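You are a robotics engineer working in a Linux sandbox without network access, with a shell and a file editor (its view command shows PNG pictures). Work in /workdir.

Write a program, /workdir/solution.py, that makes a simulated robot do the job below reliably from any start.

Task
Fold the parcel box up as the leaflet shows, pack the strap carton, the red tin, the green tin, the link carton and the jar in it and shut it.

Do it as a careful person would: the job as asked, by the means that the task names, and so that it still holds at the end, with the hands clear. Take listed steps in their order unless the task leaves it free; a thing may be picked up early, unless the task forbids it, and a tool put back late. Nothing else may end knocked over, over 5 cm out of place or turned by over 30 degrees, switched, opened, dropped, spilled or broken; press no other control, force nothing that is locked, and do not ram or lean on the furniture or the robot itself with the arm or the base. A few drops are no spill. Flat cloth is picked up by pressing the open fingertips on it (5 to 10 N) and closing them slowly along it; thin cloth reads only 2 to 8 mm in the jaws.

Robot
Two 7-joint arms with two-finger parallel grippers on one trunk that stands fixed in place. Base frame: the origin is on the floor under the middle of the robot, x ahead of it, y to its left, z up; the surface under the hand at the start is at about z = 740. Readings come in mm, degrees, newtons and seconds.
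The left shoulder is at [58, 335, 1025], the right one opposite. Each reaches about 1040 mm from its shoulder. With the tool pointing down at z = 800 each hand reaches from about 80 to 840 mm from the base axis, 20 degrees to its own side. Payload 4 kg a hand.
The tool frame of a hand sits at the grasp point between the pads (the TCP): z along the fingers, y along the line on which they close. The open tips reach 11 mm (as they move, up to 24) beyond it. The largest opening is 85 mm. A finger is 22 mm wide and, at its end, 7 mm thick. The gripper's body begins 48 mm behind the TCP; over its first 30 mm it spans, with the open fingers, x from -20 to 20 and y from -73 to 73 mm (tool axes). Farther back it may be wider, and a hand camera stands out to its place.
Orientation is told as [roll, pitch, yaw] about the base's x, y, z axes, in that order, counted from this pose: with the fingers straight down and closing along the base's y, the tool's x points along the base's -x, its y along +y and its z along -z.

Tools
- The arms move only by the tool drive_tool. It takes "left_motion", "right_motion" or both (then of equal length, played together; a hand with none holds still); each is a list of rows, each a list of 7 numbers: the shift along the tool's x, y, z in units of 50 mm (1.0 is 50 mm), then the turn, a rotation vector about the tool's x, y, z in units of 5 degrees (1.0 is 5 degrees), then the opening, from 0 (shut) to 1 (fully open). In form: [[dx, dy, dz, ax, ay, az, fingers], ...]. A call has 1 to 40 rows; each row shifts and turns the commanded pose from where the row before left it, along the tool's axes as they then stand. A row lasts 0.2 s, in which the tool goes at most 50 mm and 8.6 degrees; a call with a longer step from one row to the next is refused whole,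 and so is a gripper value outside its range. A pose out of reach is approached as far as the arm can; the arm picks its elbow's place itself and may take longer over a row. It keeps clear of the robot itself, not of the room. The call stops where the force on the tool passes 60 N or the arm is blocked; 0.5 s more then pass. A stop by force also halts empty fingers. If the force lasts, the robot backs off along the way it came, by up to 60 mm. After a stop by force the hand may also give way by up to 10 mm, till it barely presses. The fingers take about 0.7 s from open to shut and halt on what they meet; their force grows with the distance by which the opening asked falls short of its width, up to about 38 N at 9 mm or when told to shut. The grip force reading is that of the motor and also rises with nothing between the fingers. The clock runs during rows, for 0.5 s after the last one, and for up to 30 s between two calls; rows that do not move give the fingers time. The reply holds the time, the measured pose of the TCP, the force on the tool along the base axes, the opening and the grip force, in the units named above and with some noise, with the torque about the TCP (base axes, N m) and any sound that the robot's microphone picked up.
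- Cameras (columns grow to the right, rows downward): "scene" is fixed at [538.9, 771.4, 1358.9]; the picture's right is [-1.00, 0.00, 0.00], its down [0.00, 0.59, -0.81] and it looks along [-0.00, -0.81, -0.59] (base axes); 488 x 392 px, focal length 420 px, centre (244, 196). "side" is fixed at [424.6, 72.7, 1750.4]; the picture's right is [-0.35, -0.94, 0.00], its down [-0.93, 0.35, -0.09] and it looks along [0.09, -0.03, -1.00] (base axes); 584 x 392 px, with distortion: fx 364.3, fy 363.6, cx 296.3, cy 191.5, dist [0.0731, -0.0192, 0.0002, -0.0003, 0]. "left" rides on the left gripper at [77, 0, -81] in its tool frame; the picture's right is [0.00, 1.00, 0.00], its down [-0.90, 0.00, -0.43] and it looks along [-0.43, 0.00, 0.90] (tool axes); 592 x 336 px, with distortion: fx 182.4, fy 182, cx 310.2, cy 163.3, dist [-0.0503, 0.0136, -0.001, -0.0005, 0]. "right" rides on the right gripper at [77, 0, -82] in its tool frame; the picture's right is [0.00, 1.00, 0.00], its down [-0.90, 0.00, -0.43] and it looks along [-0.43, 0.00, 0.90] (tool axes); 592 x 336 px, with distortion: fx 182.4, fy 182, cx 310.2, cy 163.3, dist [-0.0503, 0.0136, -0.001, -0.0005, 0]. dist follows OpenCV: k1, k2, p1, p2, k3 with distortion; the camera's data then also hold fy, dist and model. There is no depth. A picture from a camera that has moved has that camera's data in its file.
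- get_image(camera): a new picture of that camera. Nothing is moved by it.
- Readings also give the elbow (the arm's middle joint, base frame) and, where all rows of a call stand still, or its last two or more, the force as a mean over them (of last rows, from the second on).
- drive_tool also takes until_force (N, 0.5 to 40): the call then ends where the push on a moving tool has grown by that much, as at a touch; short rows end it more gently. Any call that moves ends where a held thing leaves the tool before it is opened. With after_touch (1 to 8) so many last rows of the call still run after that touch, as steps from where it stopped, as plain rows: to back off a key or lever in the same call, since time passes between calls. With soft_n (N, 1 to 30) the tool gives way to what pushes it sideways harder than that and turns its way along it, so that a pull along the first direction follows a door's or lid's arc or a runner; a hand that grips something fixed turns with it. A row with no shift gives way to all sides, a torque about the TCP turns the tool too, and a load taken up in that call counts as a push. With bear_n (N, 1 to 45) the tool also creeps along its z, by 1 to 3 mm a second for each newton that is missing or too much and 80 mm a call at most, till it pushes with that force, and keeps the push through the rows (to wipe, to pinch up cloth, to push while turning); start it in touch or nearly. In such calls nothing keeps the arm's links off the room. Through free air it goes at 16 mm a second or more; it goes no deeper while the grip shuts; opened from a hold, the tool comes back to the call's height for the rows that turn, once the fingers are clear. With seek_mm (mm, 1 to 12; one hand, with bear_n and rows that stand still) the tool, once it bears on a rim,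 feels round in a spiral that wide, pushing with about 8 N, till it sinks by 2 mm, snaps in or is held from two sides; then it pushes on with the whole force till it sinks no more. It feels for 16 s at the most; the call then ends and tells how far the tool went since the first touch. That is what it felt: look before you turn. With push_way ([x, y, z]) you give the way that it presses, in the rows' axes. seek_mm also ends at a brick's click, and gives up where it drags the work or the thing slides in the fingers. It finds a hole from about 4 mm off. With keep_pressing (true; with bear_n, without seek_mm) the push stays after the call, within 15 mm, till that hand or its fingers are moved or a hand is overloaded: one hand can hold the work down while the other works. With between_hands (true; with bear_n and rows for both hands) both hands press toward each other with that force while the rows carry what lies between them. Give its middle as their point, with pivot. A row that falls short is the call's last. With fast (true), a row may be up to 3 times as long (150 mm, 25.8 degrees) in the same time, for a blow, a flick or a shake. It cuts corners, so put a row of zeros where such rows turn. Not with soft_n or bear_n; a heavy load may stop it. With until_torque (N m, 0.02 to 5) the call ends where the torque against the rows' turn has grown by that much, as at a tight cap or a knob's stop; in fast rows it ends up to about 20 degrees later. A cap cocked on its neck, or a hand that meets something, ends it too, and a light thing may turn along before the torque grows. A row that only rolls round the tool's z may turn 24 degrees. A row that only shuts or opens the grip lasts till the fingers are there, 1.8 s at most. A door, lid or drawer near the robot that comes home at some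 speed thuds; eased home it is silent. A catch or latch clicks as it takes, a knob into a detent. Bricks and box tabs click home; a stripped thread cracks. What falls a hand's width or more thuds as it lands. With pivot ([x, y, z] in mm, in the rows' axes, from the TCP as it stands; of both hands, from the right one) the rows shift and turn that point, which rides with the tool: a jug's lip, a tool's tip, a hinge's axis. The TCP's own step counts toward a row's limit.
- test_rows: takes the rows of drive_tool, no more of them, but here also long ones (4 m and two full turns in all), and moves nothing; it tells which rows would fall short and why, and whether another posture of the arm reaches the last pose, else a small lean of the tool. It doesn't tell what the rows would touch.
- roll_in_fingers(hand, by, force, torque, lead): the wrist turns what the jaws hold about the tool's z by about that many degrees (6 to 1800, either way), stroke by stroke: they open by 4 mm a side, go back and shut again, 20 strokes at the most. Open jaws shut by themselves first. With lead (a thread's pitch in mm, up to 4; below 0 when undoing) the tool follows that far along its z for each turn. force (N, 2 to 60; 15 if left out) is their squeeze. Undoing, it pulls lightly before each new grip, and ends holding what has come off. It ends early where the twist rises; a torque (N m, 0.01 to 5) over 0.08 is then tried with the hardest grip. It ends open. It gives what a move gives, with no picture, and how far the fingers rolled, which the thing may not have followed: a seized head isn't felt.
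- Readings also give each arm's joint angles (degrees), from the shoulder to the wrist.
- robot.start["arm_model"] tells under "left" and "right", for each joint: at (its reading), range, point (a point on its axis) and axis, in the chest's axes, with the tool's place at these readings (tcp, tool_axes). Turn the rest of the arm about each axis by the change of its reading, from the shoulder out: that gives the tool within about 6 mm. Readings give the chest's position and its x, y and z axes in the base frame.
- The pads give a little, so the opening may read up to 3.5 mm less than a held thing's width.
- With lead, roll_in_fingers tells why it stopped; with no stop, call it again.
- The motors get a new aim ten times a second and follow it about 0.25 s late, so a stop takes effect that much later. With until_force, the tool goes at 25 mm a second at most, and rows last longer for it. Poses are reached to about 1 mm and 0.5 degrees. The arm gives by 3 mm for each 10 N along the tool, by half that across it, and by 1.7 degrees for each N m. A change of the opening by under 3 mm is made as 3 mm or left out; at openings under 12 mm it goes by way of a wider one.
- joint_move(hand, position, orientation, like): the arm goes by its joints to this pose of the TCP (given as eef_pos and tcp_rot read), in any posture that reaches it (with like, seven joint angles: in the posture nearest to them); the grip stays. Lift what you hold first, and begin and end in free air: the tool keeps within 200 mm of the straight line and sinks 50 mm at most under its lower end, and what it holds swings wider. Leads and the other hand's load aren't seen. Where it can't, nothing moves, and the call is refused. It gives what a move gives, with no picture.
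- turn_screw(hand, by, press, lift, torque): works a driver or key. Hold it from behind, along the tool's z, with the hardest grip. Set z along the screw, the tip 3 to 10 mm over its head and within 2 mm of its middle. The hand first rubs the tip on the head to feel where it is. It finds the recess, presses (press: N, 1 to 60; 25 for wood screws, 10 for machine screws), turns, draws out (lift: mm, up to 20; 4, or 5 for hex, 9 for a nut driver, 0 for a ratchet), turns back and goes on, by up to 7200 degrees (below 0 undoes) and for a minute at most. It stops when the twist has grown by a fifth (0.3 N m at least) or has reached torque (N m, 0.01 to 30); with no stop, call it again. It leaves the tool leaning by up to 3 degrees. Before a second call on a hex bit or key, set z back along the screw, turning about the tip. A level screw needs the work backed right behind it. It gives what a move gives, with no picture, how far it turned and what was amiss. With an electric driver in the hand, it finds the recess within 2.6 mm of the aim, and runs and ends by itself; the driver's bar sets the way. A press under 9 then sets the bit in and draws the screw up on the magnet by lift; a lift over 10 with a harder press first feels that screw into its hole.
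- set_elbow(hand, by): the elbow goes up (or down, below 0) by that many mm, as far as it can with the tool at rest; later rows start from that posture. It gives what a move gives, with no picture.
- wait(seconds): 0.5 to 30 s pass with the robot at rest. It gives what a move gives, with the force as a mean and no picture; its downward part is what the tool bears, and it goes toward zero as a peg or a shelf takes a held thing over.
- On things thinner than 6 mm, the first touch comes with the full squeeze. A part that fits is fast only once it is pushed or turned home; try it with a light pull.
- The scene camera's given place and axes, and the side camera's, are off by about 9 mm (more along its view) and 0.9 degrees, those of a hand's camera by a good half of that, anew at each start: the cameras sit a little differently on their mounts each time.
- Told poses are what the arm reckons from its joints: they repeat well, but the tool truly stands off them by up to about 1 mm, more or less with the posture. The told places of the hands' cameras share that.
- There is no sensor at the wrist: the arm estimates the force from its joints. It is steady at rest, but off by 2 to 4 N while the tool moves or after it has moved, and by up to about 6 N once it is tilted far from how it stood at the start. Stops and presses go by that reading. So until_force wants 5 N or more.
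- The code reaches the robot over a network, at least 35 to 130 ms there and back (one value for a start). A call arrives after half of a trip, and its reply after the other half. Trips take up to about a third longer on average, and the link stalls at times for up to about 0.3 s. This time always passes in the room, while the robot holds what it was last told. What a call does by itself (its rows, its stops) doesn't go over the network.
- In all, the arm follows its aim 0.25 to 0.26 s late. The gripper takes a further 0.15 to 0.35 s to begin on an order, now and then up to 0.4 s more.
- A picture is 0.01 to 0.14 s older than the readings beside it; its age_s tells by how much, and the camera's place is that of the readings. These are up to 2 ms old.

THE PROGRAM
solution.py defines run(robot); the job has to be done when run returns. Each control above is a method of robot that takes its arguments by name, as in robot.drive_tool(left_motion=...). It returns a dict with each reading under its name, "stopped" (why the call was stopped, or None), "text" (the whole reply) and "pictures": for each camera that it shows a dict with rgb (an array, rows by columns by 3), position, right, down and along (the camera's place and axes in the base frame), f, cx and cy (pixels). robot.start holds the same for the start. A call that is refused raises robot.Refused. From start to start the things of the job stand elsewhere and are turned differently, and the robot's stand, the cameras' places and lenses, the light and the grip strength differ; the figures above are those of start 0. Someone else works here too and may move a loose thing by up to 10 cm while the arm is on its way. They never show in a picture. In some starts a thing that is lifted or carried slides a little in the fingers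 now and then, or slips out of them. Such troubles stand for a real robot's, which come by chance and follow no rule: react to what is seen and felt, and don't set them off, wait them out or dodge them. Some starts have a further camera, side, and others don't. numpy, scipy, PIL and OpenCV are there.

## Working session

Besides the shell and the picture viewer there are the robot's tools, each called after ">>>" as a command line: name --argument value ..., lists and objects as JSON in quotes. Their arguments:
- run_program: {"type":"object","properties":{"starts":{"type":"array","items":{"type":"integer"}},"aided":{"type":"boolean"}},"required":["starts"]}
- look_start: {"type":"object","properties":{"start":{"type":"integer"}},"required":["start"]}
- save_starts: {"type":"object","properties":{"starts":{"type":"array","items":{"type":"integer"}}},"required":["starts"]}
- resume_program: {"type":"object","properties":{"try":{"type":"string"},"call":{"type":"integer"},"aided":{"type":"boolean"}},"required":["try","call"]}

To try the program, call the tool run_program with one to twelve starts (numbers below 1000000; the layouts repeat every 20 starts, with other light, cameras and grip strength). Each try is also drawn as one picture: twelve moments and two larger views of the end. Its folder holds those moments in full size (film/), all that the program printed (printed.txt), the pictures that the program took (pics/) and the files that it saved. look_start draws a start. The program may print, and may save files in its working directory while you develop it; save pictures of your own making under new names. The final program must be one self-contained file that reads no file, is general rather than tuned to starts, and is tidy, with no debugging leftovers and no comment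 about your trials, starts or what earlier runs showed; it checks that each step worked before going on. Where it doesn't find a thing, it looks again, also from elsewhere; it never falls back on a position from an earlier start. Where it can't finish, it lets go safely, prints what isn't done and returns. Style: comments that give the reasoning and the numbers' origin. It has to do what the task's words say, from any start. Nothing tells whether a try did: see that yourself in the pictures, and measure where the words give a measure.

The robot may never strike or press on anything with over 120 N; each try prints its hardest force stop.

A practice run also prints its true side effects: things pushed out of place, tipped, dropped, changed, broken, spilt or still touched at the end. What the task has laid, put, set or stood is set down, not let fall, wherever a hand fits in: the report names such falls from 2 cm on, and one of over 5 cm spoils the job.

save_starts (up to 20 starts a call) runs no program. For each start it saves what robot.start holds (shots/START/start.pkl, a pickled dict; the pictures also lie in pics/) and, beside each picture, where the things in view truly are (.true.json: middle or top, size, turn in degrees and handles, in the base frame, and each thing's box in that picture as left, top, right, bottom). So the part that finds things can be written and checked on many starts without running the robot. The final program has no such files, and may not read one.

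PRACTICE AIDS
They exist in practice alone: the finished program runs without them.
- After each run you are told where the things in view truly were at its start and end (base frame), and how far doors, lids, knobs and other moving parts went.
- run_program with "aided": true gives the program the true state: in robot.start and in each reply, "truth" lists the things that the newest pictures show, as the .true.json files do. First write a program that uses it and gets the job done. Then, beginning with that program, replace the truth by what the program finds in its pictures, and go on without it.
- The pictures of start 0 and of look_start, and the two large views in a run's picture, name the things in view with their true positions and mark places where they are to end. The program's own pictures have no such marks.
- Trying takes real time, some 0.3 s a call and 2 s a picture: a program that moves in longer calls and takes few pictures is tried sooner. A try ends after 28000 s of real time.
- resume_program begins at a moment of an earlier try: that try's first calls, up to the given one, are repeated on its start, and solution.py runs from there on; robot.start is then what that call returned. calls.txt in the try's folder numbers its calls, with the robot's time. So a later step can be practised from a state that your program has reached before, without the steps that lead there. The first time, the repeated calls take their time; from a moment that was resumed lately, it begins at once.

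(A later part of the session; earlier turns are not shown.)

View /tmp/sheet.png

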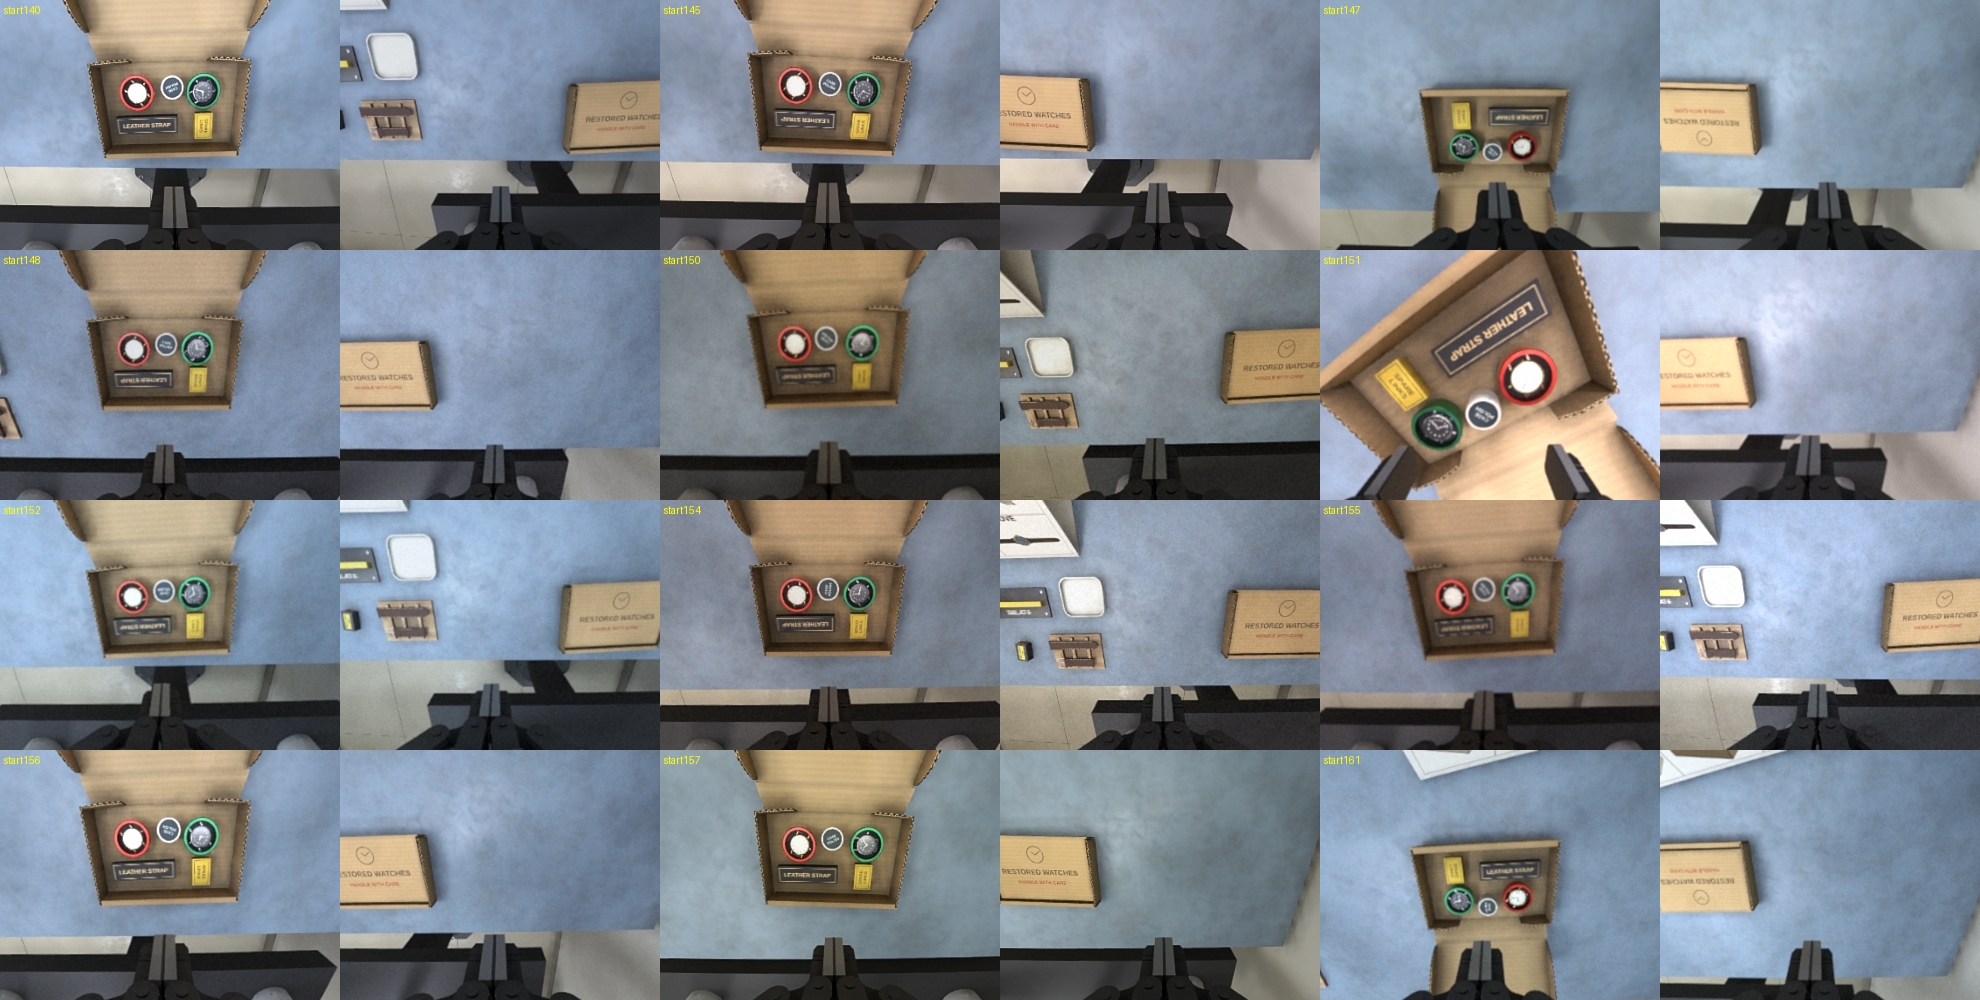

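```bash
cd /workdir/w; cp ../solution.py sol_159.py; rm -rf p_159; cp -r p p_159
```

```text
(no output)
```

>>> run_program --starts '[1002,20003,300006,4009,50013,600018,7019,80004,900007,10011,110016,712001]'

```text
start 1002: the program ran to its end; ended at 1375 s after 568 calls; force stops 0; side effects: none; picture: runs/160_start1002/film.png
truly, at the start (base frame, mm): parcel box middle [509.0, 23.0, 741.0], turned -74.0 degrees; strap carton middle [637.0, 303.0, 749.0], turned -151.0 degrees; parcel box inside top [510.0, 24.0, 743.0], turned -74.0 degrees; red tin middle [532.0, 242.0, 752.0], turned -88.0 degrees; green tin middle [499.0, -276.0, 752.0], turned -107.0 degrees; link carton middle [689.0, -167.0, 749.0], turned 116.0 degrees; jar middle [600.0, -259.0, 754.0], turned 49.0 degrees; parcel box right front ear middle [456.0, -126.0, 741.0], turned to -0.0 degrees (shut 90.0, open 0.0); parcel box right side middle [545.0, -100.0, 741.0], turned to 0.0 degrees (shut 90.0, open 0.0); parcel box left side middle [473.0, 146.0, 741.0], turned to 0.0 degrees (shut 90.0, open 0.0); parcel box left front ear middle [384.0, 120.0, 741.0], turned to -0.0 degrees (shut 90.0, open 0.0); parcel box left back ear middle [559.0, 171.0, 741.0], turned to 0.0 degrees (shut 90.0, open 0.0); parcel box front wall middle [422.0, -3.0, 741.0], turned to -0.0 degrees (shut 90.0, open 0.0); parcel box right back ear middle [631.0, -74.0, 741.0], turned to 0.0 degrees (shut 90.0, open 0.0); parcel box wall top middle [398.0, -10.0, 741.0], turned to -0.0 degrees (shut 90.0, open 0.0); parcel box inner wall middle [374.0, -16.0, 741.0], turned to 0.0 degrees (shut 90.0, open 0.0)
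truly, at the end (base frame, mm): parcel box middle [422.0, 5.0, 741.0], turned -88.0 degrees; strap carton middle [399.0, 43.0, 752.0], turned 93.0 degrees; parcel box inside top [424.0, 5.0, 743.0], turned -88.0 degrees; red tin middle [444.0, 56.0, 755.0], turned -71.0 degrees; green tin middle [452.0, -43.0, 755.0], turned -119.0 degrees; link carton middle [396.0, -49.0, 752.0], turned -177.0 degrees; buckle strap middle [383.0, 513.0, 759.0], turned -90.0 degrees; tail strap middle [427.0, 511.0, 759.0], turned -90.0 degrees; strap rest middle [405.0, 510.0, 748.0], turned -90.0 degrees; dish middle [530.0, 475.0, 747.0], turned -90.0 degrees; sanding block middle [410.0, 640.0, 751.0], turned -10.0 degrees; deep steel case middle [522.0, 700.0, 768.0], turned -90.0 degrees; parcel box left side middle [418.0, 112.0, 763.0], turned to 89.8 degrees (shut 90.0, open 0.0); parcel box left lid wing middle [424.0, 106.0, 765.0], turned to 92.9 degrees (shut 90.0, open 0.0); parcel box right side middle [427.0, -101.0, 763.0], turned to 89.7 degrees (shut 90.0, open 0.0); parcel box right lid wing middle [431.0, -96.0, 765.0], turned to 93.2 degrees (shut 90.0, open 0.0)
truly, parts that move: parcel box right front ear turns from 90 (shut) to 0 (open) degrees: -0 at the start, -27.8 to 141.7 on the way, 89.5 at the end; parcel box right side turns from 90 (shut) to 0 (open) degrees: 0 at the start, 0 to 146 on the way, 89.7 at the end; parcel box left side turns from 90 (shut) to 0 (open) degrees: 0 at the start, 0 to 146.8 on the way, 89.8 at the end; parcel box left front ear turns from 90 (shut) to 0 (open) degrees: -0 at the start, -28.8 to 142.6 on the way, 89.5 at the end; parcel box left back ear turns from 90 (shut) to 0 (open) degrees: 0 at the start, -28.8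 to 143.9 on the way, 89.3 at the end; parcel box front wall turns from 90 (shut) to 0 (open) degrees: -0 at the start, -0.1 to 91 on the way, 89.3 at the end; parcel box right back ear turns from 90 (shut) to 0 (open) degrees: 0 at the start, -27.7 to 142.6 on the way, 89.3 at the end; parcel box wall top turns from 90 (shut) to 0 (open) degrees: -0 at the start, -0 to 98.6 on the way, 89.2 at the end
packing the link carton: the fingers missed it

start 20003: the program ran to its end; ended at 1350 s after 562 calls; force stops 0; side effects: none; picture: runs/160_start20003/film.png
truly, at the start (base frame, mm): parcel box middle [578.0, -27.0, 741.0], turned 100.0 degrees; strap carton middle [599.0, 208.0, 749.0], turned -149.0 degrees; parcel box inside top [576.0, -27.0, 743.0], turned 100.0 degrees; red tin middle [420.0, 139.0, 752.0], turned -112.0 degrees; green tin middle [562.0, -354.0, 752.0], turned 89.0 degrees; link carton middle [462.0, -320.0, 749.0], turned 40.0 degrees; jar middle [753.0, -165.0, 754.0], turned -96.0 degrees; parcel box right side middle [556.0, 99.0, 741.0], turned to 0.0 degrees (shut 90.0, open 0.0); parcel box right back ear middle [467.0, 84.0, 741.0], turned to 0.0 degrees (shut 90.0, open 0.0); parcel box right front ear middle [648.0, 115.0, 741.0], turned to -0.0 degrees (shut 90.0, open 0.0); parcel box back wall middle [488.0, -42.0, 741.0], turned to -0.0 degrees (shut 90.0, open 0.0); parcel box right lid wing middle [381.0, 60.0, 741.0], turned to 0.0 degrees (shut 90.0, open 0.0); parcel box front wall middle [667.0, -12.0, 741.0], turned to -0.0 degrees (shut 90.0, open 0.0); parcel box wall top middle [692.0, -8.0, 741.0], turned to -0.0 degrees (shut 90.0, open 0.0); parcel box left lid wing middle [421.0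, -173.0, 741.0], turned to 0.0 degrees (shut 90.0, open 0.0); parcel box lid middle [404.0, -56.0, 741.0], turned to -0.0 degrees (shut 90.0, open 0.0)
truly, at the end (base frame, mm): parcel box middle [543.0, -6.0, 741.0], turned 89.0 degrees; strap carton middle [567.0, -50.0, 752.0], turned 89.0 degrees; parcel box inside top [541.0, -6.0, 743.0], turned 89.0 degrees; red tin middle [518.0, -55.0, 755.0], turned 172.0 degrees; green tin middle [517.0, 45.0, 755.0], turned 84.0 degrees; link carton middle [572.0, 45.0, 752.0], turned 0.0 degrees; jar middle [510.0, -5.0, 757.0], turned -51.0 degrees; buckle strap middle [433.0, 413.0, 759.0], turned -90.0 degrees; tail strap middle [477.0, 411.0, 759.0], turned -90.0 degrees; strap rest middle [455.0, 410.0, 748.0], turned -90.0 degrees; sanding block middle [460.0, 540.0, 751.0], turned -10.0 degrees; dish middle [580.0, 375.0, 747.0], turned -90.0 degrees; watch leaflet middle [753.0, 580.0, 873.0], turned -90.0 degrees; parcel box left side middle [541.0, -113.0, 763.0], turned to 89.8 degrees (shut 90.0, open 0.0); parcel box left back ear middle [475.0, -88.0, 763.0], turned to 89.3 degrees (shut 90.0, open 0.0); parcel box left lid wing middle [536.0, -108.0, 765.0], turned to 93.0 degrees (shut 90.0, open 0.0)
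truly, parts that move: parcel box right side turns from 90 (shut) to 0 (open) degrees: 0 at the start, 0 to 146.5 on the way, 89.7 at the end; parcel box right back ear turns from 90 (shut) to 0 (open) degrees: 0 at the start, -27.9 to 141.5 on the way, 89.3 at the end; parcel box right front ear turns from 90 (shut) to 0 (open) degrees: -0 at the start, -27.9 to 142.7 on the way, 89.5 at the end; parcel box back wall turns from 90 (shut) to 0 (open) degrees: -0 at the start, -1.1 to 90.6 on the way, 50 at the end; parcel box right lid wing turns from 90 (shut) to 0 (open) degrees: 0 at the start, 0 to 161.6 on the way, 94.3 at the end; parcel box front wall turns from 90 (shut) to 0 (open) degrees: -0 at the start, -0.1 to 91.1 on the way, 89.3 at the end; parcel box wall top turns from 90 (shut) to 0 (open) degrees: -0 at the start, -0 to 98.7 on the way, 92 at the end; parcel box left lid wing turns from 90 (shut) to 0 (open) degrees: 0 at the start, 0 to 159.1 on the way, 93 at the end

start 300006: the program ran to its end; ended at 1406 s after 571 calls; force stops 0; side effects: none; picture: runs/160_start300006/film.png
truly, at the start (base frame, mm): parcel box middle [563.0, 31.0, 741.0], turned 79.0 degrees; strap carton middle [450.0, 246.0, 749.0], turned 0.0 degrees; parcel box inside top [561.0, 31.0, 743.0], turned 79.0 degrees; red tin middle [409.0, 323.0, 752.0], turned -65.0 degrees; green tin middle [378.0, -143.0, 752.0], turned -48.0 degrees; link carton middle [483.0, -293.0, 749.0], turned -151.0 degrees; jar middle [547.0, -228.0, 754.0], turned 143.0 degrees; parcel box right back ear middle [499.0, 174.0, 741.0], turned to 0.0 degrees (shut 90.0, open 0.0); parcel box right lid wing middle [410.0, 181.0, 741.0], turned to 0.0 degrees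 (shut 90.0, open 0.0); parcel box right side middle [587.0, 157.0, 741.0], turned to 0.0 degrees (shut 90.0, open 0.0); parcel box back wall middle [474.0, 48.0, 741.0], turned to -0.0 degrees (shut 90.0, open 0.0); parcel box left side middle [538.0, -95.0, 741.0], turned to 0.0 degrees (shut 90.0, open 0.0); parcel box lid middle [390.0, 65.0, 741.0], turned to -0.0 degrees (shut 90.0, open 0.0); parcel box left back ear middle [450.0, -77.0, 741.0], turned to 0.0 degrees (shut 90.0, open 0.0); parcel box right front ear middle [678.0, 139.0, 741.0], turned to -0.0 degrees (shut 90.0, open 0.0); parcel box left front ear middle [629.0, -112.0, 741.0], turned to -0.0 degrees (shut 90.0, open 0.0)
truly, at the end (base frame, mm): parcel box middle [543.0, 12.0, 741.0], turned 91.0 degrees; strap carton middle [569.0, -29.0, 752.0], turned -90.0 degrees; parcel box inside top [542.0, 11.0, 743.0], turned 91.0 degrees; red tin middle [522.0, -40.0, 755.0], turned -64.0 degrees; green tin middle [520.0, 61.0, 755.0], turned 28.0 degrees; link carton middle [574.0, 64.0, 752.0], turned -179.0 degrees; jar middle [511.0, 13.0, 757.0], turned -142.0 degrees; buckle strap middle [383.0, 513.0, 759.0], turned -90.0 degrees; tail strap middle [427.0, 511.0, 759.0], turned -90.0 degrees; strap rest middle [405.0, 510.0, 748.0], turned -90.0 degrees; dish middle [530.0, 475.0, 747.0], turned -90.0 degrees; sanding block middle [410.0, 640.0, 751.0], turned -10.0 degrees; deep steel case middle [522.0, 700.0, 768.0], turned -90.0 degrees; parcel box right side middle [542.0, 118.0, 763.0], turned to 90.0 degrees (shut 90.0, open 0.0); parcel box right back ear middle [476.0, 93.0, 763.0], turned to 89.4 degrees (shut 90.0, open 0.0); parcel box right lid wing middle [537.0, 112.0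, 765.0], turned to 94.5 degrees (shut 90.0, open 0.0)
truly, parts that move: parcel box right back ear turns from 90 (shut) to 0 (open) degrees: 0 at the start, -27.9 to 140.6 on the way, 89.4 at the end; parcel box right lid wing turns from 90 (shut) to 0 (open) degrees: 0 at the start, 0 to 162 on the way, 94.5 at the end; parcel box right side turns from 90 (shut) to 0 (open) degrees: 0 at the start, 0 to 146.4 on the way, 90 at the end; parcel box back wall turns from 90 (shut) to 0 (open) degrees: -0 at the start, -0.7 to 90.6 on the way, 87.3 at the end; parcel box left side turns from 90 (shut) to 0 (open) degrees: 0 at the start, 0 to 146.4 on the way, 89.7 at the end; parcel box lid turns from 90 (shut) to 0 (open) degrees: -0 at the start, -0.8 to 95.7 on the way, 95.7 at the end; parcel box left back ear turns from 90 (shut) to 0 (open) degrees: 0 at the start, -27.9 to 140 on the way, 89.3 at the end; parcel box right front ear turns from 90 (shut) to 0 (open) degrees: -0 at the start, -27.9 to 142.9 on the way, 89.5 at the end

start 4009: the program ran to its end; ended at 1296 s after 555 calls; force stops 0; side effects: none; picture: runs/160_start4009/film.png
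truly, at the start (base frame, mm): parcel box middle [530.0, -82.0, 741.0], turned -82.0 degrees; strap carton middle [523.0, 156.0, 749.0], turned -24.0 degrees; parcel box inside top [532.0, -81.0, 743.0], turned -82.0 degrees; red tin middle [448.0, 247.0, 752.0], turned 150.0 degrees; green tin middle [567.0, -266.0, 752.0], turned 78.0 degrees; link carton middle [550.0, -365.0, 749.0], turned 2.0 degrees; jar middle [739.0, -259.0, 754.0], turned -162.0 degrees; parcel box left side middle [513.0, 45.0, 741.0], turned to 0.0 degrees (shut 90.0, open 0.0); parcel box right side middle [547.0, -209.0, 741.0], turned to 0.0 degrees (shut 90.0, open 0.0); parcel box right front ear middle [455.0, -221.0, 741.0], turned to -0.0 degrees (shut 90.0, open 0.0); parcel box left back ear middle [602.0, 57.0, 741.0], turned to 0.0 degrees (shut 90.0, open 0.0); parcel box left front ear middle [421.0, 33.0, 741.0], turned to -0.0 degrees (shut 90.0, open 0.0); parcel box right back ear middle [637.0, -196.0, 741.0], turned to 0.0 degrees (shut 90.0, open 0.0); parcel box left lid wing middle [691.0, 60.0, 741.0], turned to 0.0 degrees (shut 90.0, open 0.0); dish middle [530.0, 375.0, 747.0], turned -90.0 degrees; parcel box front wall middle [440.0, -94.0, 741.0], turned to -0.0 degrees (shut 90.0, open 0.0)
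truly, at the end (base frame, mm): parcel box middle [428.0, -49.0, 741.0], turned -93.0 degrees; strap carton middle [406.0, -8.0, 752.0], turned -93.0 degrees; parcel box inside top [430.0, -50.0, 743.0], turned -93.0 degrees; red tin middle [457.0, -2.0, 755.0], turned 162.0 degrees; green tin middle [453.0, -102.0, 755.0], turned 59.0 degrees; link carton middle [399.0, -100.0, 752.0], turned -3.0 degrees; jar middle [462.0, -54.0, 757.0], turned -68.0 degrees; buckle strap middle [383.0, 413.0, 759.0], turned -90.0 degrees; tail strap middle [427.0, 411.0, 759.0], turned -90.0 degrees; strap rest middle [405.0, 410.0, 748.0], turned -90.0 degrees; sanding block middle [410.0, 540.0, 751.0], turned -10.0 degrees; dish middle [530.0, 375.0, 747.0], turned -90.0 degrees; deep steel case middle [522.0, 600.0, 768.0], turned -90.0 degrees; parcel box right side middle [423.0, -156.0, 763.0], turned to 89.7 degrees (shut 90.0, open 0.0); parcel box right lid wing middle [428.0, -151.0, 765.0], turned to 93.1 degrees (shut 90.0, open 0.0); watch leaflet middle [703.0, 580.0, 873.0], turned -90.0 degrees
truly, parts that move: parcel box left side turns from 90 (shut) to 0 (open) degrees: 0 at the start, 0 to 146.5 on the way, 89.7 at the end; parcel box right side turns from 90 (shut) to 0 (open) degrees: 0 at the start, 0 to 147.3 on the way, 89.7 at the end; parcel box right front ear turns from 90 (shut) to 0 (open) degrees: -0 at the start, -31 to 140.4 on the way, 89.5 at the end; parcel box left back ear turns from 90 (shut) to 0 (open) degrees: 0 at the start, -27.9 to 144.3 on the way, 89.3 at the end; parcel box left front ear turns from 90 (shut) to 0 (open) degrees: -0 at the start, -27.9 to 141.4 on the way, 89.5 at the end; parcel box right back ear turns from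 90 (shut) to 0 (open) degrees: 0 at the start, -31 to 144.1 on the way, 89.3 at the end; parcel box left lid wing turns from 90 (shut) to 0 (open) degrees: 0 at the start, 0 to 161.9 on the way, 94.5 at the end; parcel box front wall turns from 90 (shut) to 0 (open) degrees: -0 at the start, -0 to 91.2 on the way, 89.3 at the end
packing the jar: it is no longer where it was

start 50013: the program ran to its end; ended at 1388 s after 572 calls; force stops 0; side effects: none; picture: runs/160_start50013/film.png
truly, at the start (base frame, mm): parcel box middle [447.0, 92.0, 741.0], turned -106.0 degrees; strap carton middle [428.0, 341.0, 749.0], turned 60.0 degrees; parcel box inside top [449.0, 91.0, 743.0], turned -106.0 degrees; red tin middle [657.0, 237.0, 752.0], turned -70.0 degrees; green tin middle [421.0, -151.0, 752.0], turned 57.0 degrees; link carton middle [337.0, -172.0, 749.0], turned -33.0 degrees; jar middle [465.0, -226.0, 754.0], turned 37.0 degrees; parcel box left front ear middle [393.0, 240.0, 741.0], turned to -0.0 degrees (shut 90.0, open 0.0); parcel box left side middle [482.0, 215.0, 741.0], turned to 0.0 degrees (shut 90.0, open 0.0); parcel box right back ear middle [498.0, -56.0, 741.0], turned to 0.0 degrees (shut 90.0, open 0.0); parcel box right side middle [411.0, -32.0, 741.0], turned to 0.0 degrees (shut 90.0, open 0.0); parcel box front wall middle [360.0, 117.0, 741.0], turned to -0.0 degrees (shut 90.0, open 0.0); parcel box wall top middle [336.0, 124.0, 741.0], turned to -0.0 degrees (shut 90.0, open 0.0); parcel box inner wall middle [312.0, 130.0, 741.0], turned to 0.0 degrees (shut 90.0, open 0.0); parcel box left back ear middle [569.0, 190.0, 741.0], turned to 0.0 degrees (shut 90.0, open 0.0); parcel box right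 lid wing middle [586.0, -71.0, 741.0], turned to 0.0 degrees (shut 90.0, open 0.0)
truly, at the end (base frame, mm): parcel box middle [424.0, 12.0, 741.0], turned -87.0 degrees; strap carton middle [398.0, 49.0, 752.0], turned -86.0 degrees; parcel box inside top [425.0, 13.0, 743.0], turned -87.0 degrees; red tin middle [446.0, 62.0, 755.0], turned -52.0 degrees; green tin middle [453.0, -36.0, 755.0], turned 0.0 degrees; link carton middle [400.0, -42.0, 752.0], turned 3.0 degrees; jar middle [455.0, 13.0, 757.0], turned 115.0 degrees; tail strap middle [377.0, 511.0, 759.0], turned -90.0 degrees; buckle strap middle [333.0, 513.0, 759.0], turned -90.0 degrees; strap rest middle [355.0, 510.0, 748.0], turned -90.0 degrees; dish middle [480.0, 475.0, 747.0], turned -90.0 degrees; sanding block middle [360.0, 640.0, 751.0], turned -10.0 degrees; deep steel case middle [472.0, 700.0, 768.0], turned -90.0 degrees; parcel box left side middle [418.0, 119.0, 763.0], turned to 89.8 degrees (shut 90.0, open 0.0); watch leaflet middle [653.0, 680.0, 873.0], turned -90.0 degrees; parcel box left lid wing middle [423.0, 114.0, 765.0], turned to 92.7 degrees (shut 90.0, open 0.0)
truly, parts that move: parcel box left front ear turns from 90 (shut) to 0 (open) degrees: -0 at the start, -41.4 to 140.7 on the way, 89.5 at the end; parcel box left side turns from 90 (shut) to 0 (open) degrees: 0 at the start, 0 to 149.9 on the way, 89.8 at the end; parcel box right back ear turns from 90 (shut) to 0 (open) degrees: 0 at the start, -30.9 to 143.4 on the way, 89.3 at the end; parcel box right side turns from 90 (shut) to 0 (open) degrees: 0 at the start, 0 to 147.3 on the way, 89.7 at the end; parcel box front wall turns from 90 (shut) to 0 (open) degrees: -0 at the start, -0.1 to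 90.9 on the way, 89.3 at the end; parcel box wall top turns from 90 (shut) to 0 (open) degrees: -0 at the start, -0 to 98.9 on the way, 90.1 at the end; parcel box inner wall turns from 90 (shut) to 0 (open) degrees: 0 at the start, 0 to 108.6 on the way, 88.9 at the end; parcel box left back ear turns from 90 (shut) to 0 (open) degrees: 0 at the start, -41.4 to 144.1 on the way, 89.3 at the end
packing the link carton: stopped in row 8 (right hand): the held thing left the tool; the commanded pose is now the measured one

start 600018: the program ran to its end; ended at 1283 s after 540 calls; force stops 0; side effects: none; picture: runs/160_start600018/film.png
truly, at the start (base frame, mm): parcel box middle [413.0, 12.0, 741.0], turned -94.0 degrees; strap carton middle [520.0, 236.0, 749.0], turned 150.0 degrees; parcel box inside top [415.0, 12.0, 743.0], turned -94.0 degrees; red tin middle [411.0, 252.0, 752.0], turned 150.0 degrees; green tin middle [400.0, -180.0, 752.0], turned -93.0 degrees; link carton middle [390.0, -287.0, 749.0], turned -56.0 degrees; jar middle [548.0, -195.0, 754.0], turned 113.0 degrees; parcel box right back ear middle [493.0, -123.0, 741.0], turned to 0.0 degrees (shut 90.0, open 0.0); parcel box left side middle [423.0, 140.0, 741.0], turned to 0.0 degrees (shut 90.0, open 0.0); parcel box right side middle [404.0, -116.0, 741.0], turned to 0.0 degrees (shut 90.0, open 0.0); parcel box right lid wing middle [583.0, -120.0, 741.0], turned to 0.0 degrees (shut 90.0, open 0.0); parcel box left front ear middle [331.0, 147.0, 741.0], turned to -0.0 degrees (shut 90.0, open 0.0); parcel box left back ear middle [513.0, 132.0, 741.0], turned to 0.0 degrees (shut 90.0, open 0.0); parcel box right front ear middle [311.0, -108.0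, 741.0], turned to -0.0 degrees (shut 90.0, open 0.0); parcel box front wall middle [323.0, 19.0, 741.0], turned to -0.0 degrees (shut 90.0, open 0.0); parcel box left lid wing middle [601.0, 116.0, 741.0], turned to 0.0 degrees (shut 90.0, open 0.0)
truly, at the end (base frame, mm): parcel box middle [414.0, -13.0, 741.0], turned -89.0 degrees; strap carton middle [391.0, 26.0, 752.0], turned 91.0 degrees; parcel box inside top [416.0, -13.0, 743.0], turned -89.0 degrees; red tin middle [439.0, 36.0, 755.0], turned 166.0 degrees; green tin middle [438.0, -63.0, 755.0], turned -137.0 degrees; link carton middle [387.0, -65.0, 752.0], turned 1.0 degrees; jar middle [446.0, -14.0, 757.0], turned 173.0 degrees; tail strap middle [377.0, 511.0, 759.0], turned -90.0 degrees; buckle strap middle [333.0, 513.0, 759.0], turned -90.0 degrees; strap rest middle [355.0, 510.0, 748.0], turned -90.0 degrees; dish middle [480.0, 475.0, 747.0], turned -90.0 degrees; sanding block middle [360.0, 640.0, 751.0], turned -10.0 degrees; deep steel case middle [472.0, 700.0, 768.0], turned -90.0 degrees; watch leaflet middle [653.0, 680.0, 873.0], turned -90.0 degrees; parcel box right side middle [416.0, -120.0, 763.0], turned to 89.8 degrees (shut 90.0, open 0.0); parcel box right lid wing middle [421.0, -114.0, 765.0], turned to 92.2 degrees (shut 90.0, open 0.0)
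truly, parts that move: parcel box right back ear turns from 90 (shut) to 0 (open) degrees: 0 at the start, -37.6 to 144.4 on the way, 89.3 at the end; parcel box left side turns from 90 (shut) to 0 (open) degrees: 0 at the start, 0 to 148.4 on the way, 90 at the end; parcel box right side turns from 90 (shut) to 0 (open) degrees: 0 at the start, 0 to 148.9 on the way, 89.8 at the end; parcel box right lid wing turns from 90 (shut) to 0 (open) degrees: 0 at the start, 0 to 159.2 on the way, 92.2 at the end; parcel box left front ear turns from 90 (shut) to 0 (open) degrees: -0 at the start, -35.4 to 141.1 on the way, 89.5 at the end; parcel box left back ear turns from 90 (shut) to 0 (open) degrees: 0 at the start, -35.3 to 143.2 on the way, 89.4 at the end; parcel box right front ear turns from 90 (shut) to 0 (open) degrees: -0 at the start, -37.7 to 143.6 on the way, 89.5 at the end; parcel box front wall turns from 90 (shut) to 0 (open) degrees: -0 at the start, -0 to 90.8 on the way, 89.3 at the end

start 7019: the program ran to its end; ended at 1353 s after 558 calls; force stops 0; side effects: none; picture: runs/160_start7019/film.png
truly, at the start (base frame, mm): parcel box middle [435.0, -125.0, 741.0], turned -79.0 degrees; strap carton middle [691.0, 123.0, 749.0], turned 96.0 degrees; parcel box inside top [437.0, -125.0, 743.0], turned -79.0 degrees; red tin middle [548.0, 149.0, 752.0], turned 99.0 degrees; green tin middle [593.0, -340.0, 752.0], turned 118.0 degrees; link carton middle [448.0, -445.0, 749.0], turned -126.0 degrees; jar middle [512.0, -373.0, 754.0], turned 35.0 degrees; parcel box right side middle [459.0, -251.0, 741.0], turned to 0.0 degrees (shut 90.0, open 0.0); parcel box left back ear middle [500.0, 17.0, 741.0], turned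 to 0.0 degrees (shut 90.0, open 0.0); parcel box left side middle [412.0, 0.0, 741.0], turned to 0.0 degrees (shut 90.0, open 0.0); parcel box right front ear middle [368.0, -268.0, 741.0], turned to -0.0 degrees (shut 90.0, open 0.0); parcel box right back ear middle [548.0, -234.0, 741.0], turned to 0.0 degrees (shut 90.0, open 0.0); parcel box left lid wing middle [589.0, 24.0, 741.0], turned to 0.0 degrees (shut 90.0, open 0.0); parcel box left front ear middle [320.0, -17.0, 741.0], turned to -0.0 degrees (shut 90.0, open 0.0); parcel box back wall middle [524.0, -109.0, 741.0], turned to -0.0 degrees (shut 90.0, open 0.0); parcel box right lid wing middle [633.0, -208.0, 741.0], turned to 0.0 degrees (shut 90.0, open 0.0)
truly, at the end (base frame, mm): parcel box middle [422.0, -53.0, 741.0], turned -90.0 degrees; strap carton middle [399.0, -14.0, 752.0], turned 90.0 degrees; parcel box inside top [423.0, -53.0, 743.0], turned -90.0 degrees; red tin middle [448.0, -3.0, 755.0], turned 116.0 degrees; green tin middle [446.0, -102.0, 755.0], turned 118.0 degrees; link carton middle [393.0, -105.0, 752.0], turned -180.0 degrees; jar middle [454.0, -52.0, 757.0], turned 125.0 degrees; buckle strap middle [383.0, 363.0, 759.0], turned -90.0 degrees; sanding block middle [410.0, 490.0, 751.0], turned -10.0 degrees; tail strap middle [427.0, 361.0, 759.0], turned -90.0 degrees; strap rest middle [405.0, 360.0, 748.0], turned -90.0 degrees; dish middle [530.0, 325.0, 747.0], turned -90.0 degrees; parcel box right side middle [421.0, -160.0, 763.0], turned to 89.7 degrees (shut 90.0, open 0.0); parcel box right lid wing middle [427.0, -154.0, 765.0], turned to 93.9 degrees (shut 90.0, open 0.0); watch leaflet middle [703.0, 530.0, 873.0], turned -90.0 degrees; parcel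 box right front ear middle [356.0, -133.0, 763.0], turned to 89.5 degrees (shut 90.0, open 0.0)
truly, parts that move: parcel box right side turns from 90 (shut) to 0 (open) degrees: 0 at the start, 0 to 151 on the way, 89.7 at the end; parcel box left back ear turns from 90 (shut) to 0 (open) degrees: 0 at the start, -28.8 to 142.2 on the way, 89.3 at the end; parcel box left side turns from 90 (shut) to 0 (open) degrees: 0 at the start, 0 to 146.8 on the way, 89.7 at the end; parcel box right front ear turns from 90 (shut) to 0 (open) degrees: -0 at the start, -45.8 to 141 on the way, 89.5 at the end; parcel box right back ear turns from 90 (shut) to 0 (open) degrees: 0 at the start, -45.7 to 141.8 on the way, 89.3 at the end; parcel box left lid wing turns from 90 (shut) to 0 (open) degrees: 0 at the start, 0 to 159 on the way, 92.7 at the end; parcel box left front ear turns from 90 (shut) to 0 (open) degrees: -0 at the start, -28.8 to 144.3 on the way, 89.5 at the end; parcel box back wall turns from 90 (shut) to 0 (open) degrees: -0 at the start, -0.1 to 90.6 on the way, 50.2 at the end
packing the strap carton: stopped in row 8 (left hand): the held thing left the tool; the commanded pose is now the measured one

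start 80004: the program ran to its end; ended at 1311 s after 538 calls; force stops 0; side effects: none; picture: runs/160_start80004/film.png
truly, at the start (base frame, mm): parcel box middle [461.0, -7.0, 741.0], turned -124.0 degrees; strap carton middle [652.0, 202.0, 749.0], turned 143.0 degrees; parcel box inside top [462.0, -8.0, 743.0], turned -124.0 degrees; red tin middle [421.0, 213.0, 752.0], turned 105.0 degrees; green tin middle [431.0, -277.0, 752.0], turned -168.0 degrees; link carton middle [523.0, -330.0, 749.0], turned -83.0 degrees; jar middle [696.0, -241.0, 754.0], turned -1.0 degrees; parcel box left front ear middle [455.0, 151.0, 741.0], turned to -0.0 degrees (shut 90.0, open 0.0); parcel box left side middle [532.0, 99.0, 741.0], turned to 0.0 degrees (shut 90.0, open 0.0); parcel box front wall middle [385.0, 44.0, 741.0], turned to -0.0 degrees (shut 90.0, open 0.0); parcel box wall top middle [365.0, 58.0, 741.0], turned to -0.0 degrees (shut 90.0, open 0.0); parcel box inner wall middle [345.0, 71.0, 741.0], turned to -0.0 degrees (shut 90.0, open 0.0); parcel box right lid wing middle [543.0, -205.0, 741.0], turned to 0.0 degrees (shut 90.0, open 0.0); parcel box right back ear middle [464.0, -163.0, 741.0], turned to 0.0 degrees (shut 90.0, open 0.0); parcel box left back ear middle [607.0, 49.0, 741.0], turned to 0.0 degrees (shut 90.0, open 0.0); parcel box right side middle [389.0, -113.0, 741.0], turned to 0.0 degrees (shut 90.0, open 0.0)
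truly, at the end (base frame, mm): parcel box middle [417.0, -10.0, 741.0], turned -90.0 degrees; strap carton middle [395.0, 31.0, 752.0], turned 90.0 degrees; parcel box inside top [419.0, -10.0, 743.0], turned -90.0 degrees; red tin middle [443.0, 40.0, 755.0], turned 120.0 degrees; green tin middle [440.0, -60.0, 755.0], turned 174.0 degrees; link carton middle [387.0, -61.0, 752.0], turned 0.0 degrees; jar middle [449.0, -10.0, 757.0], turned -52.0 degrees; buckle strap middle [383.0, 463.0, 759.0], turned -90.0 degrees; tail strap middle [427.0, 461.0, 759.0], turned -90.0 degrees; strap rest middle [405.0, 460.0, 748.0], turned -90.0 degrees; sanding block middle [410.0, 590.0, 751.0], turned -10.0 degrees; dish middle [530.0, 425.0, 747.0], turned -90.0 degrees; deep steel case middle [522.0, 650.0, 768.0], turned -90.0 degrees; parcel box right side middle [417.0, -117.0, 763.0], turned to 90.0 degrees (shut 90.0, open 0.0); parcel box right lid wing middle [422.0, -112.0, 765.0], turned to 91.9 degrees (shut 90.0, open 0.0); watch leaflet middle [703.0, 630.0, 873.0], turned -90.0 degrees
truly, parts that move: parcel box left front ear turns from 90 (shut) to 0 (open) degrees: -0 at the start, -26.4 to 145.1 on the way, 89.5 at the end; parcel box left side turns from 90 (shut) to 0 (open) degrees: 0 at the start, 0 to 145.5 on the way, 89.7 at the end; parcel box front wall turns from 90 (shut) to 0 (open) degrees: -0 at the start, -0.1 to 91 on the way, 89.3 at the end; parcel box wall top turns from 90 (shut) to 0 (open) degrees: -0 at the start, -0 to 98.8 on the way, 90.6 at the end; parcel box inner wall turns from 90 (shut) to 0 (open) degrees: -0 at the start, -0 to 109.3 on the way, 88.4 at the end; parcel box right lid wing turns from 90 (shut) to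 0 (open) degrees: 0 at the start, 0 to 157.5 on the way, 91.9 at the end; parcel box right back ear turns from 90 (shut) to 0 (open) degrees: 0 at the start, -45.8 to 144.8 on the way, 89.4 at the end; parcel box left back ear turns from 90 (shut) to 0 (open) degrees: 0 at the start, -26.3 to 142.6 on the way, 89.3 at the end

start 900007: the program ran to its end; ended at 1416 s after 592 calls; force stops 0; side effects: none; picture: runs/160_start900007/film.png
truly, at the start (base frame, mm): parcel box middle [565.0, -55.0, 741.0], turned 83.0 degrees; strap carton middle [575.0, 240.0, 749.0], turned 97.0 degrees; parcel box inside top [564.0, -55.0, 743.0], turned 83.0 degrees; red tin middle [447.0, 220.0, 752.0], turned -68.0 degrees; green tin middle [468.0, -247.0, 752.0], turned 31.0 degrees; link carton middle [745.0, -194.0, 749.0], turned 52.0 degrees; jar middle [549.0, -268.0, 754.0], turned -35.0 degrees; parcel box right back ear middle [492.0, 83.0, 741.0], turned to 0.0 degrees (shut 90.0, open 0.0); parcel box right side middle [582.0, 72.0, 741.0], turned to 0.0 degrees (shut 90.0, open 0.0); parcel box right lid wing middle [403.0, 85.0, 741.0], turned to 0.0 degrees (shut 90.0, open 0.0); parcel box right front ear middle [674.0, 60.0, 741.0], turned to -0.0 degrees (shut 90.0, open 0.0); parcel box left back ear middle [460.0, -171.0, 741.0], turned to 0.0 degrees (shut 90.0, open 0.0); parcel box back wall middle [475.0, -44.0, 741.0], turned to -0.0 degrees (shut 90.0, open 0.0); parcel box left side middle [549.0, -182.0, 741.0], turned to 0.0 degrees (shut 90.0, open 0.0); parcel box lid middle [391.0, -33.0, 741.0], turned to -0.0 degrees (shut 90.0, open 0.0); parcel box left lid wing middle [373.0, -150.0, 741.0], turned to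 0.0 degrees (shut 90.0, open 0.0)
truly, at the end (base frame, mm): parcel box middle [537.0, -8.0, 741.0], turned 88.0 degrees; strap carton middle [562.0, -49.0, 752.0], turned 89.0 degrees; parcel box inside top [535.0, -8.0, 743.0], turned 88.0 degrees; red tin middle [511.0, -58.0, 755.0], turned -54.0 degrees; green tin middle [512.0, 43.0, 755.0], turned 15.0 degrees; link carton middle [568.0, 43.0, 752.0], turned -1.0 degrees; jar middle [503.0, -10.0, 757.0], turned 39.0 degrees; buckle strap middle [433.0, 463.0, 759.0], turned -90.0 degrees; tail strap middle [477.0, 461.0, 759.0], turned -90.0 degrees; strap rest middle [455.0, 460.0, 748.0], turned -90.0 degrees; dish middle [580.0, 425.0, 747.0], turned -90.0 degrees; deep steel case middle [572.0, 650.0, 768.0], turned -90.0 degrees; parcel box left side middle [534.0, -114.0, 763.0], turned to 89.7 degrees (shut 90.0, open 0.0); parcel box left lid wing middle [529.0, -109.0, 765.0], turned to 92.4 degrees (shut 90.0, open 0.0); parcel box left back ear middle [468.0, -88.0, 763.0], turned to 89.3 degrees (shut 90.0, open 0.0); parcel box right back ear middle [473.0, 77.0, 763.0], turned to 89.3 degrees (shut 90.0, open 0.0)
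truly, parts that move: parcel box right back ear turns from 90 (shut) to 0 (open) degrees: 0 at the start, -26.1 to 142.8 on the way, 89.3 at the end; parcel box right side turns from 90 (shut) to 0 (open) degrees: 0 at the start, 0 to 145.4 on the way, 89.8 at the end; parcel box right lid wing turns from 90 (shut) to 0 (open) degrees: 0 at the start, 0 to 162.5 on the way, 94.6 at the end; parcel box right front ear turns from 90 (shut) to 0 (open) degrees: -0 at the start, -26.1 to 143.9 on the way, 89.5 at the end; parcel box left back ear turns from 90 (shut) to 0 (open) degrees: 0 at the start, -27.9 to 141.7 on the way, 89.3 at the end; parcel box back wall turns from 90 (shut) to 0 (open) degrees: -0 at the start, -1.4 to 90.6 on the way, 50.2 at the end; parcel box left side turns from 90 (shut) to 0 (open) degrees: 0 at the start, 0 to 146.6 on the way, 89.7 at the end; parcel box lid turns from 90 (shut) to 0 (open) degrees: -0 at the start, -0.6 to 95.6 on the way, 95.6 at the end
packing the link carton: the fingers missed it

start 10011: the program ran to its end; ended at 1376 s after 578 calls; force stops 0; side effects: none; picture: runs/160_start10011/film.png
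truly, at the start (base frame, mm): parcel box middle [403.0, -50.0, 741.0], turned -83.0 degrees; strap carton middle [607.0, 264.0, 749.0], turned -27.0 degrees; parcel box inside top [405.0, -50.0, 743.0], turned -83.0 degrees; red tin middle [355.0, 199.0, 752.0], turned -120.0 degrees; green tin middle [524.0, -319.0, 752.0], turned 33.0 degrees; link carton middle [449.0, -342.0, 749.0], turned 2.0 degrees; jar middle [585.0, -223.0, 754.0], turned 131.0 degrees; parcel box left back ear middle [477.0, 88.0, 741.0], turned to 0.0 degrees (shut 90.0, open 0.0); parcel box left side middle [387.0, 77.0, 741.0], turned to 0.0 degrees (shut 90.0, open 0.0); parcel box right side middle [419.0, -177.0, 741.0], turned to 0.0 degrees (shut 90.0, open 0.0); parcel box left lid wing middle [566.0, 90.0, 741.0], turned to 0.0 degrees (shut 90.0, open 0.0); parcel box right front ear middle [327.0, -188.0, 741.0], turned to 0.0 degrees (shut 90.0, open 0.0); parcel box right back ear middle [509.0, -166.0, 741.0], turned to 0.0 degrees (shut 90.0, open 0.0); parcel box left front ear middle [295.0, 65.0, 741.0], turned to 0.0 degrees (shut 90.0, open 0.0); parcel box back wall middle [493.0, -39.0, 741.0], turned to -0.0 degrees (shut 90.0, open 0.0); parcel box front wall middle [313.0, -61.0, 741.0], turned to -0.0 degrees (shut 90.0, open 0.0)
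truly, at the end (base frame, mm): parcel box middle [412.0, -2.0, 741.0], turned -89.0 degrees; strap carton middle [388.0, 37.0, 752.0], turned -88.0 degrees; parcel box inside top [414.0, -2.0, 743.0], turned -89.0 degrees; red tin middle [436.0, 48.0, 755.0], turned -66.0 degrees; green tin middle [437.0, -51.0, 755.0], turned 50.0 degrees; link carton middle [384.0, -56.0, 752.0], turned 2.0 degrees; jar middle [445.0, -5.0, 757.0], turned -152.0 degrees; tail strap middle [377.0, 461.0, 759.0], turned -90.0 degrees; buckle strap middle [333.0, 463.0, 759.0], turned -90.0 degrees; strap rest middle [355.0, 460.0, 748.0], turned -90.0 degrees; dish middle [480.0, 425.0, 747.0], turned -90.0 degrees; sanding block middle [360.0, 590.0, 751.0], turned -10.0 degrees; watch leaflet middle [654.0, 630.0, 873.0], turned -90.0 degrees; parcel box right side middle [415.0, -109.0, 763.0], turned to 89.5 degrees (shut 90.0, open 0.0); parcel box left side middle [410.0, 104.0, 763.0], turned to 90.2 degrees (shut 90.0, open 0.0); parcel box right lid wing middle [419.0, -103.0, 767.0], turned to 92.1 degrees (shut 90.0, open 0.0)
truly, parts that move: parcel box left back ear turns from 90 (shut) to 0 (open) degrees: 0 at the start, -47.4 to 142 on the way, 89.4 at the end; parcel box left side turns from 90 (shut) to 0 (open) degrees: 0 at the start, 0 to 151.4 on the way, 90.2 at the end; parcel box right side turns from 90 (shut) to 0 (open) degrees: 0 at the start, 0 to 148.3 on the way, 89.5 at the end; parcel box left lid wing turns from 90 (shut) to 0 (open) degrees: 0 at the start, 0 to 156.1 on the way, 90.7 at the end; parcel box right front ear turns from 90 (shut) to 0 (open) degrees: 0 at the start, -35 to 144.6 on the way, 89.5 at the end; parcel box right back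 ear turns from 90 (shut) to 0 (open) degrees: 0 at the start, -34.9 to 145.2 on the way, 89.3 at the end; parcel box left front ear turns from 90 (shut) to 0 (open) degrees: 0 at the start, -47.4 to 141.8 on the way, 89.5 at the end; parcel box back wall turns from 90 (shut) to 0 (open) degrees: -0 at the start, -0 to 90.6 on the way, 50.3 at the end
packing the red tin: stopped in row 1 (left hand): the held thing left the tool; the commanded pose is now the measured one

start 110016: the program ran to its end; ended at 1241 s after 524 calls; force stops 0; side effects: none; picture: runs/160_start110016/film.png
truly, at the start (base frame, mm): parcel box middle [396.0, -111.0, 741.0], turned -93.0 degrees; strap carton middle [593.0, 120.0, 749.0], turned -16.0 degrees; parcel box inside top [398.0, -111.0, 743.0], turned -93.0 degrees; red tin middle [323.0, 144.0, 752.0], turned -86.0 degrees; green tin middle [393.0, -338.0, 752.0], turned 118.0 degrees; link carton middle [449.0, -463.0, 749.0], turned -152.0 degrees; jar middle [320.0, -365.0, 754.0], turned -18.0 degrees; parcel box left side middle [402.0, 17.0, 741.0], turned to 0.0 degrees (shut 90.0, open 0.0); parcel box left front ear middle [309.0, 21.0, 741.0], turned to -0.0 degrees (shut 90.0, open 0.0); parcel box front wall middle [305.0, -107.0, 741.0], turned to -0.0 degrees (shut 90.0, open 0.0); parcel box left back ear middle [492.0, 13.0, 741.0], turned to 0.0 degrees (shut 90.0, open 0.0); parcel box wall top middle [281.0, -106.0, 741.0], turned to -0.0 degrees (shut 90.0, open 0.0); parcel box back wall middle [487.0, -115.0, 741.0], turned to -0.0 degrees (shut 90.0, open 0.0); parcel box inner wall middle [256.0, -105.0, 741.0], turned to -0.0 degrees (shut 90.0, open 0.0); parcel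 box left lid wing middle [580.0, -1.0, 741.0], turned to 0.0 degrees (shut 90.0, open 0.0); parcel box right side middle [390.0, -239.0, 741.0], turned to 0.0 degrees (shut 90.0, open 0.0)
truly, at the end (base frame, mm): parcel box middle [416.0, -96.0, 741.0], turned -92.0 degrees; strap carton middle [395.0, -56.0, 752.0], turned -92.0 degrees; parcel box inside top [418.0, -96.0, 743.0], turned -92.0 degrees; red tin middle [445.0, -46.0, 755.0], turned -58.0 degrees; green tin middle [437.0, -146.0, 755.0], turned 115.0 degrees; link carton middle [384.0, -146.0, 752.0], turned 178.0 degrees; jar middle [448.0, -97.0, 757.0], turned 74.0 degrees; tail strap middle [377.0, 361.0, 759.0], turned -90.0 degrees; sanding block middle [360.0, 490.0, 751.0], turned -10.0 degrees; buckle strap middle [333.0, 363.0, 759.0], turned -90.0 degrees; strap rest middle [355.0, 360.0, 748.0], turned -90.0 degrees; deep steel case middle [472.0, 550.0, 768.0], turned -90.0 degrees; dish middle [480.0, 325.0, 747.0], turned -90.0 degrees; watch leaflet middle [654.0, 530.0, 873.0], turned -90.0 degrees; parcel box right side middle [412.0, -202.0, 763.0], turned to 90.2 degrees (shut 90.0, open 0.0); parcel box right lid wing middle [417.0, -197.0, 766.0], turned to 92.4 degrees (shut 90.0, open 0.0)
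truly, parts that move: parcel box left side turns from 90 (shut) to 0 (open) degrees: 0 at the start, 0 to 148.1 on the way, 89.7 at the end; parcel box left front ear turns from 90 (shut) to 0 (open) degrees: -0 at the start, -34.4 to 142.7 on the way, 89.5 at the end; parcel box front wall turns from 90 (shut) to 0 (open) degrees: -0 at the start, -0.1 to 90.7 on the way, 89.3 at the end; parcel box left back ear turns from 90 (shut) to 0 (open) degrees: 0 at the start, -34.4 to 144.6 on the way, 89.3 at the end; parcel box wall top turns from 90 (shut) to 0 (open) degrees: -0 at the start, -0 to 98.8 on the way, 90.2 at the end; parcel box back wall turns from 90 (shut) to 0 (open) degrees: -0 at the start, -0.1 to 90.6 on the way, 50.3 at the end; parcel box inner wall turns from 90 (shut) to 0 (open) degrees: -0 at the start, -0 to 108.8 on the way, 88.9 at the end; parcel box left lid wing turns from 90 (shut) to 0 (open) degrees: 0 at the start, 0 to 158.6 on the way, 92 at the end

start 712001: the program ran to its end; ended at 1294 s after 537 calls; force stops 0; side effects: none; picture: runs/160_start712001/film.png
truly, at the start (base frame, mm): parcel box middle [499.0, -126.0, 741.0], turned 68.0 degrees; strap carton middle [643.0, 75.0, 749.0], turned 33.0 degrees; parcel box inside top [497.0, -125.0, 743.0], turned 68.0 degrees; red tin middle [400.0, 125.0, 752.0], turned 15.0 degrees; green tin middle [313.0, -398.0, 752.0], turned -61.0 degrees; link carton middle [452.0, -329.0, 749.0], turned 171.0 degrees; jar middle [335.0, -295.0, 754.0], turned 106.0 degrees; parcel box right lid wing middle [377.0, 51.0, 741.0], turned to 0.0 degrees (shut 90.0, open 0.0); parcel box right back ear middle [463.0, 27.0, 741.0], turned to 0.0 degrees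 (shut 90.0, open 0.0); parcel box lid middle [335.0, -60.0, 741.0], turned to -0.0 degrees (shut 90.0, open 0.0); parcel box lid flap middle [260.0, -29.0, 741.0], turned to 0.0 degrees (shut 90.0, open 0.0); parcel box back wall middle [414.0, -92.0, 741.0], turned to -0.0 degrees (shut 90.0, open 0.0); parcel box right side middle [547.0, -7.0, 741.0], turned to 0.0 degrees (shut 90.0, open 0.0); parcel box left side middle [451.0, -244.0, 741.0], turned to 0.0 degrees (shut 90.0, open 0.0); parcel box left front ear middle [537.0, -279.0, 741.0], turned to -0.0 degrees (shut 90.0, open 0.0); parcel box left back ear middle [367.0, -210.0, 741.0], turned to 0.0 degrees (shut 90.0, open 0.0)
truly, at the end (base frame, mm): parcel box middle [574.0, -94.0, 741.0], turned 87.0 degrees; strap carton middle [596.0, -135.0, 752.0], turned -93.0 degrees; parcel box inside top [573.0, -94.0, 743.0], turned 87.0 degrees; red tin middle [546.0, -142.0, 755.0], turned 42.0 degrees; green tin middle [554.0, -44.0, 755.0], turned -49.0 degrees; link carton middle [609.0, -44.0, 752.0], turned 177.0 degrees; jar middle [544.0, -92.0, 757.0], turned 178.0 degrees; tail strap middle [377.0, 361.0, 759.0], turned -90.0 degrees; sanding block middle [360.0, 490.0, 751.0], turned -10.0 degrees; buckle strap middle [333.0, 363.0, 759.0], turned -90.0 degrees; strap rest middle [355.0, 360.0, 748.0], turned -90.0 degrees; deep steel case middle [472.0, 550.0, 768.0], turned -90.0 degrees; dish middle [480.0, 325.0, 747.0], turned -90.0 degrees; watch leaflet middle [653.0, 530.0, 873.0], turned -90.0 degrees; parcel box left back ear middle [504.0, -173.0, 763.0], turned to 89.3 degrees (shut 90.0, open 0.0); parcel box left side middle [569.0, -201.0, 763.0], turned to 89.8 degrees (shut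 90.0, open 0.0)
truly, parts that move: parcel box right lid wing turns from 90 (shut) to 0 (open) degrees: 0 at the start, 0 to 159.8 on the way, 93.1 at the end; parcel box right back ear turns from 90 (shut) to 0 (open) degrees: 0 at the start, -24.5 to 143.1 on the way, 89.3 at the end; parcel box lid turns from 90 (shut) to 0 (open) degrees: -0 at the start, -0.4 to 95.7 on the way, 95.7 at the end; parcel box lid flap turns from 90 (shut) to 0 (open) degrees: 0 at the start, 0 to 112.6 on the way, 83.8 at the end; parcel box back wall turns from 90 (shut) to 0 (open) degrees: -0 at the start, -0.1 to 90.6 on the way, 50.2 at the end; parcel box right side turns from 90 (shut) to 0 (open) degrees: 0 at the start, 0 to 144.8 on the way, 89.7 at the end; parcel box left side turns from 90 (shut) to 0 (open) degrees: 0 at the start, 0 to 149 on the way, 89.8 at the end; parcel box left front ear turns from 90 (shut) to 0 (open) degrees: -0 at the start, -38 to 145 on the way, 89.5 at the end
```

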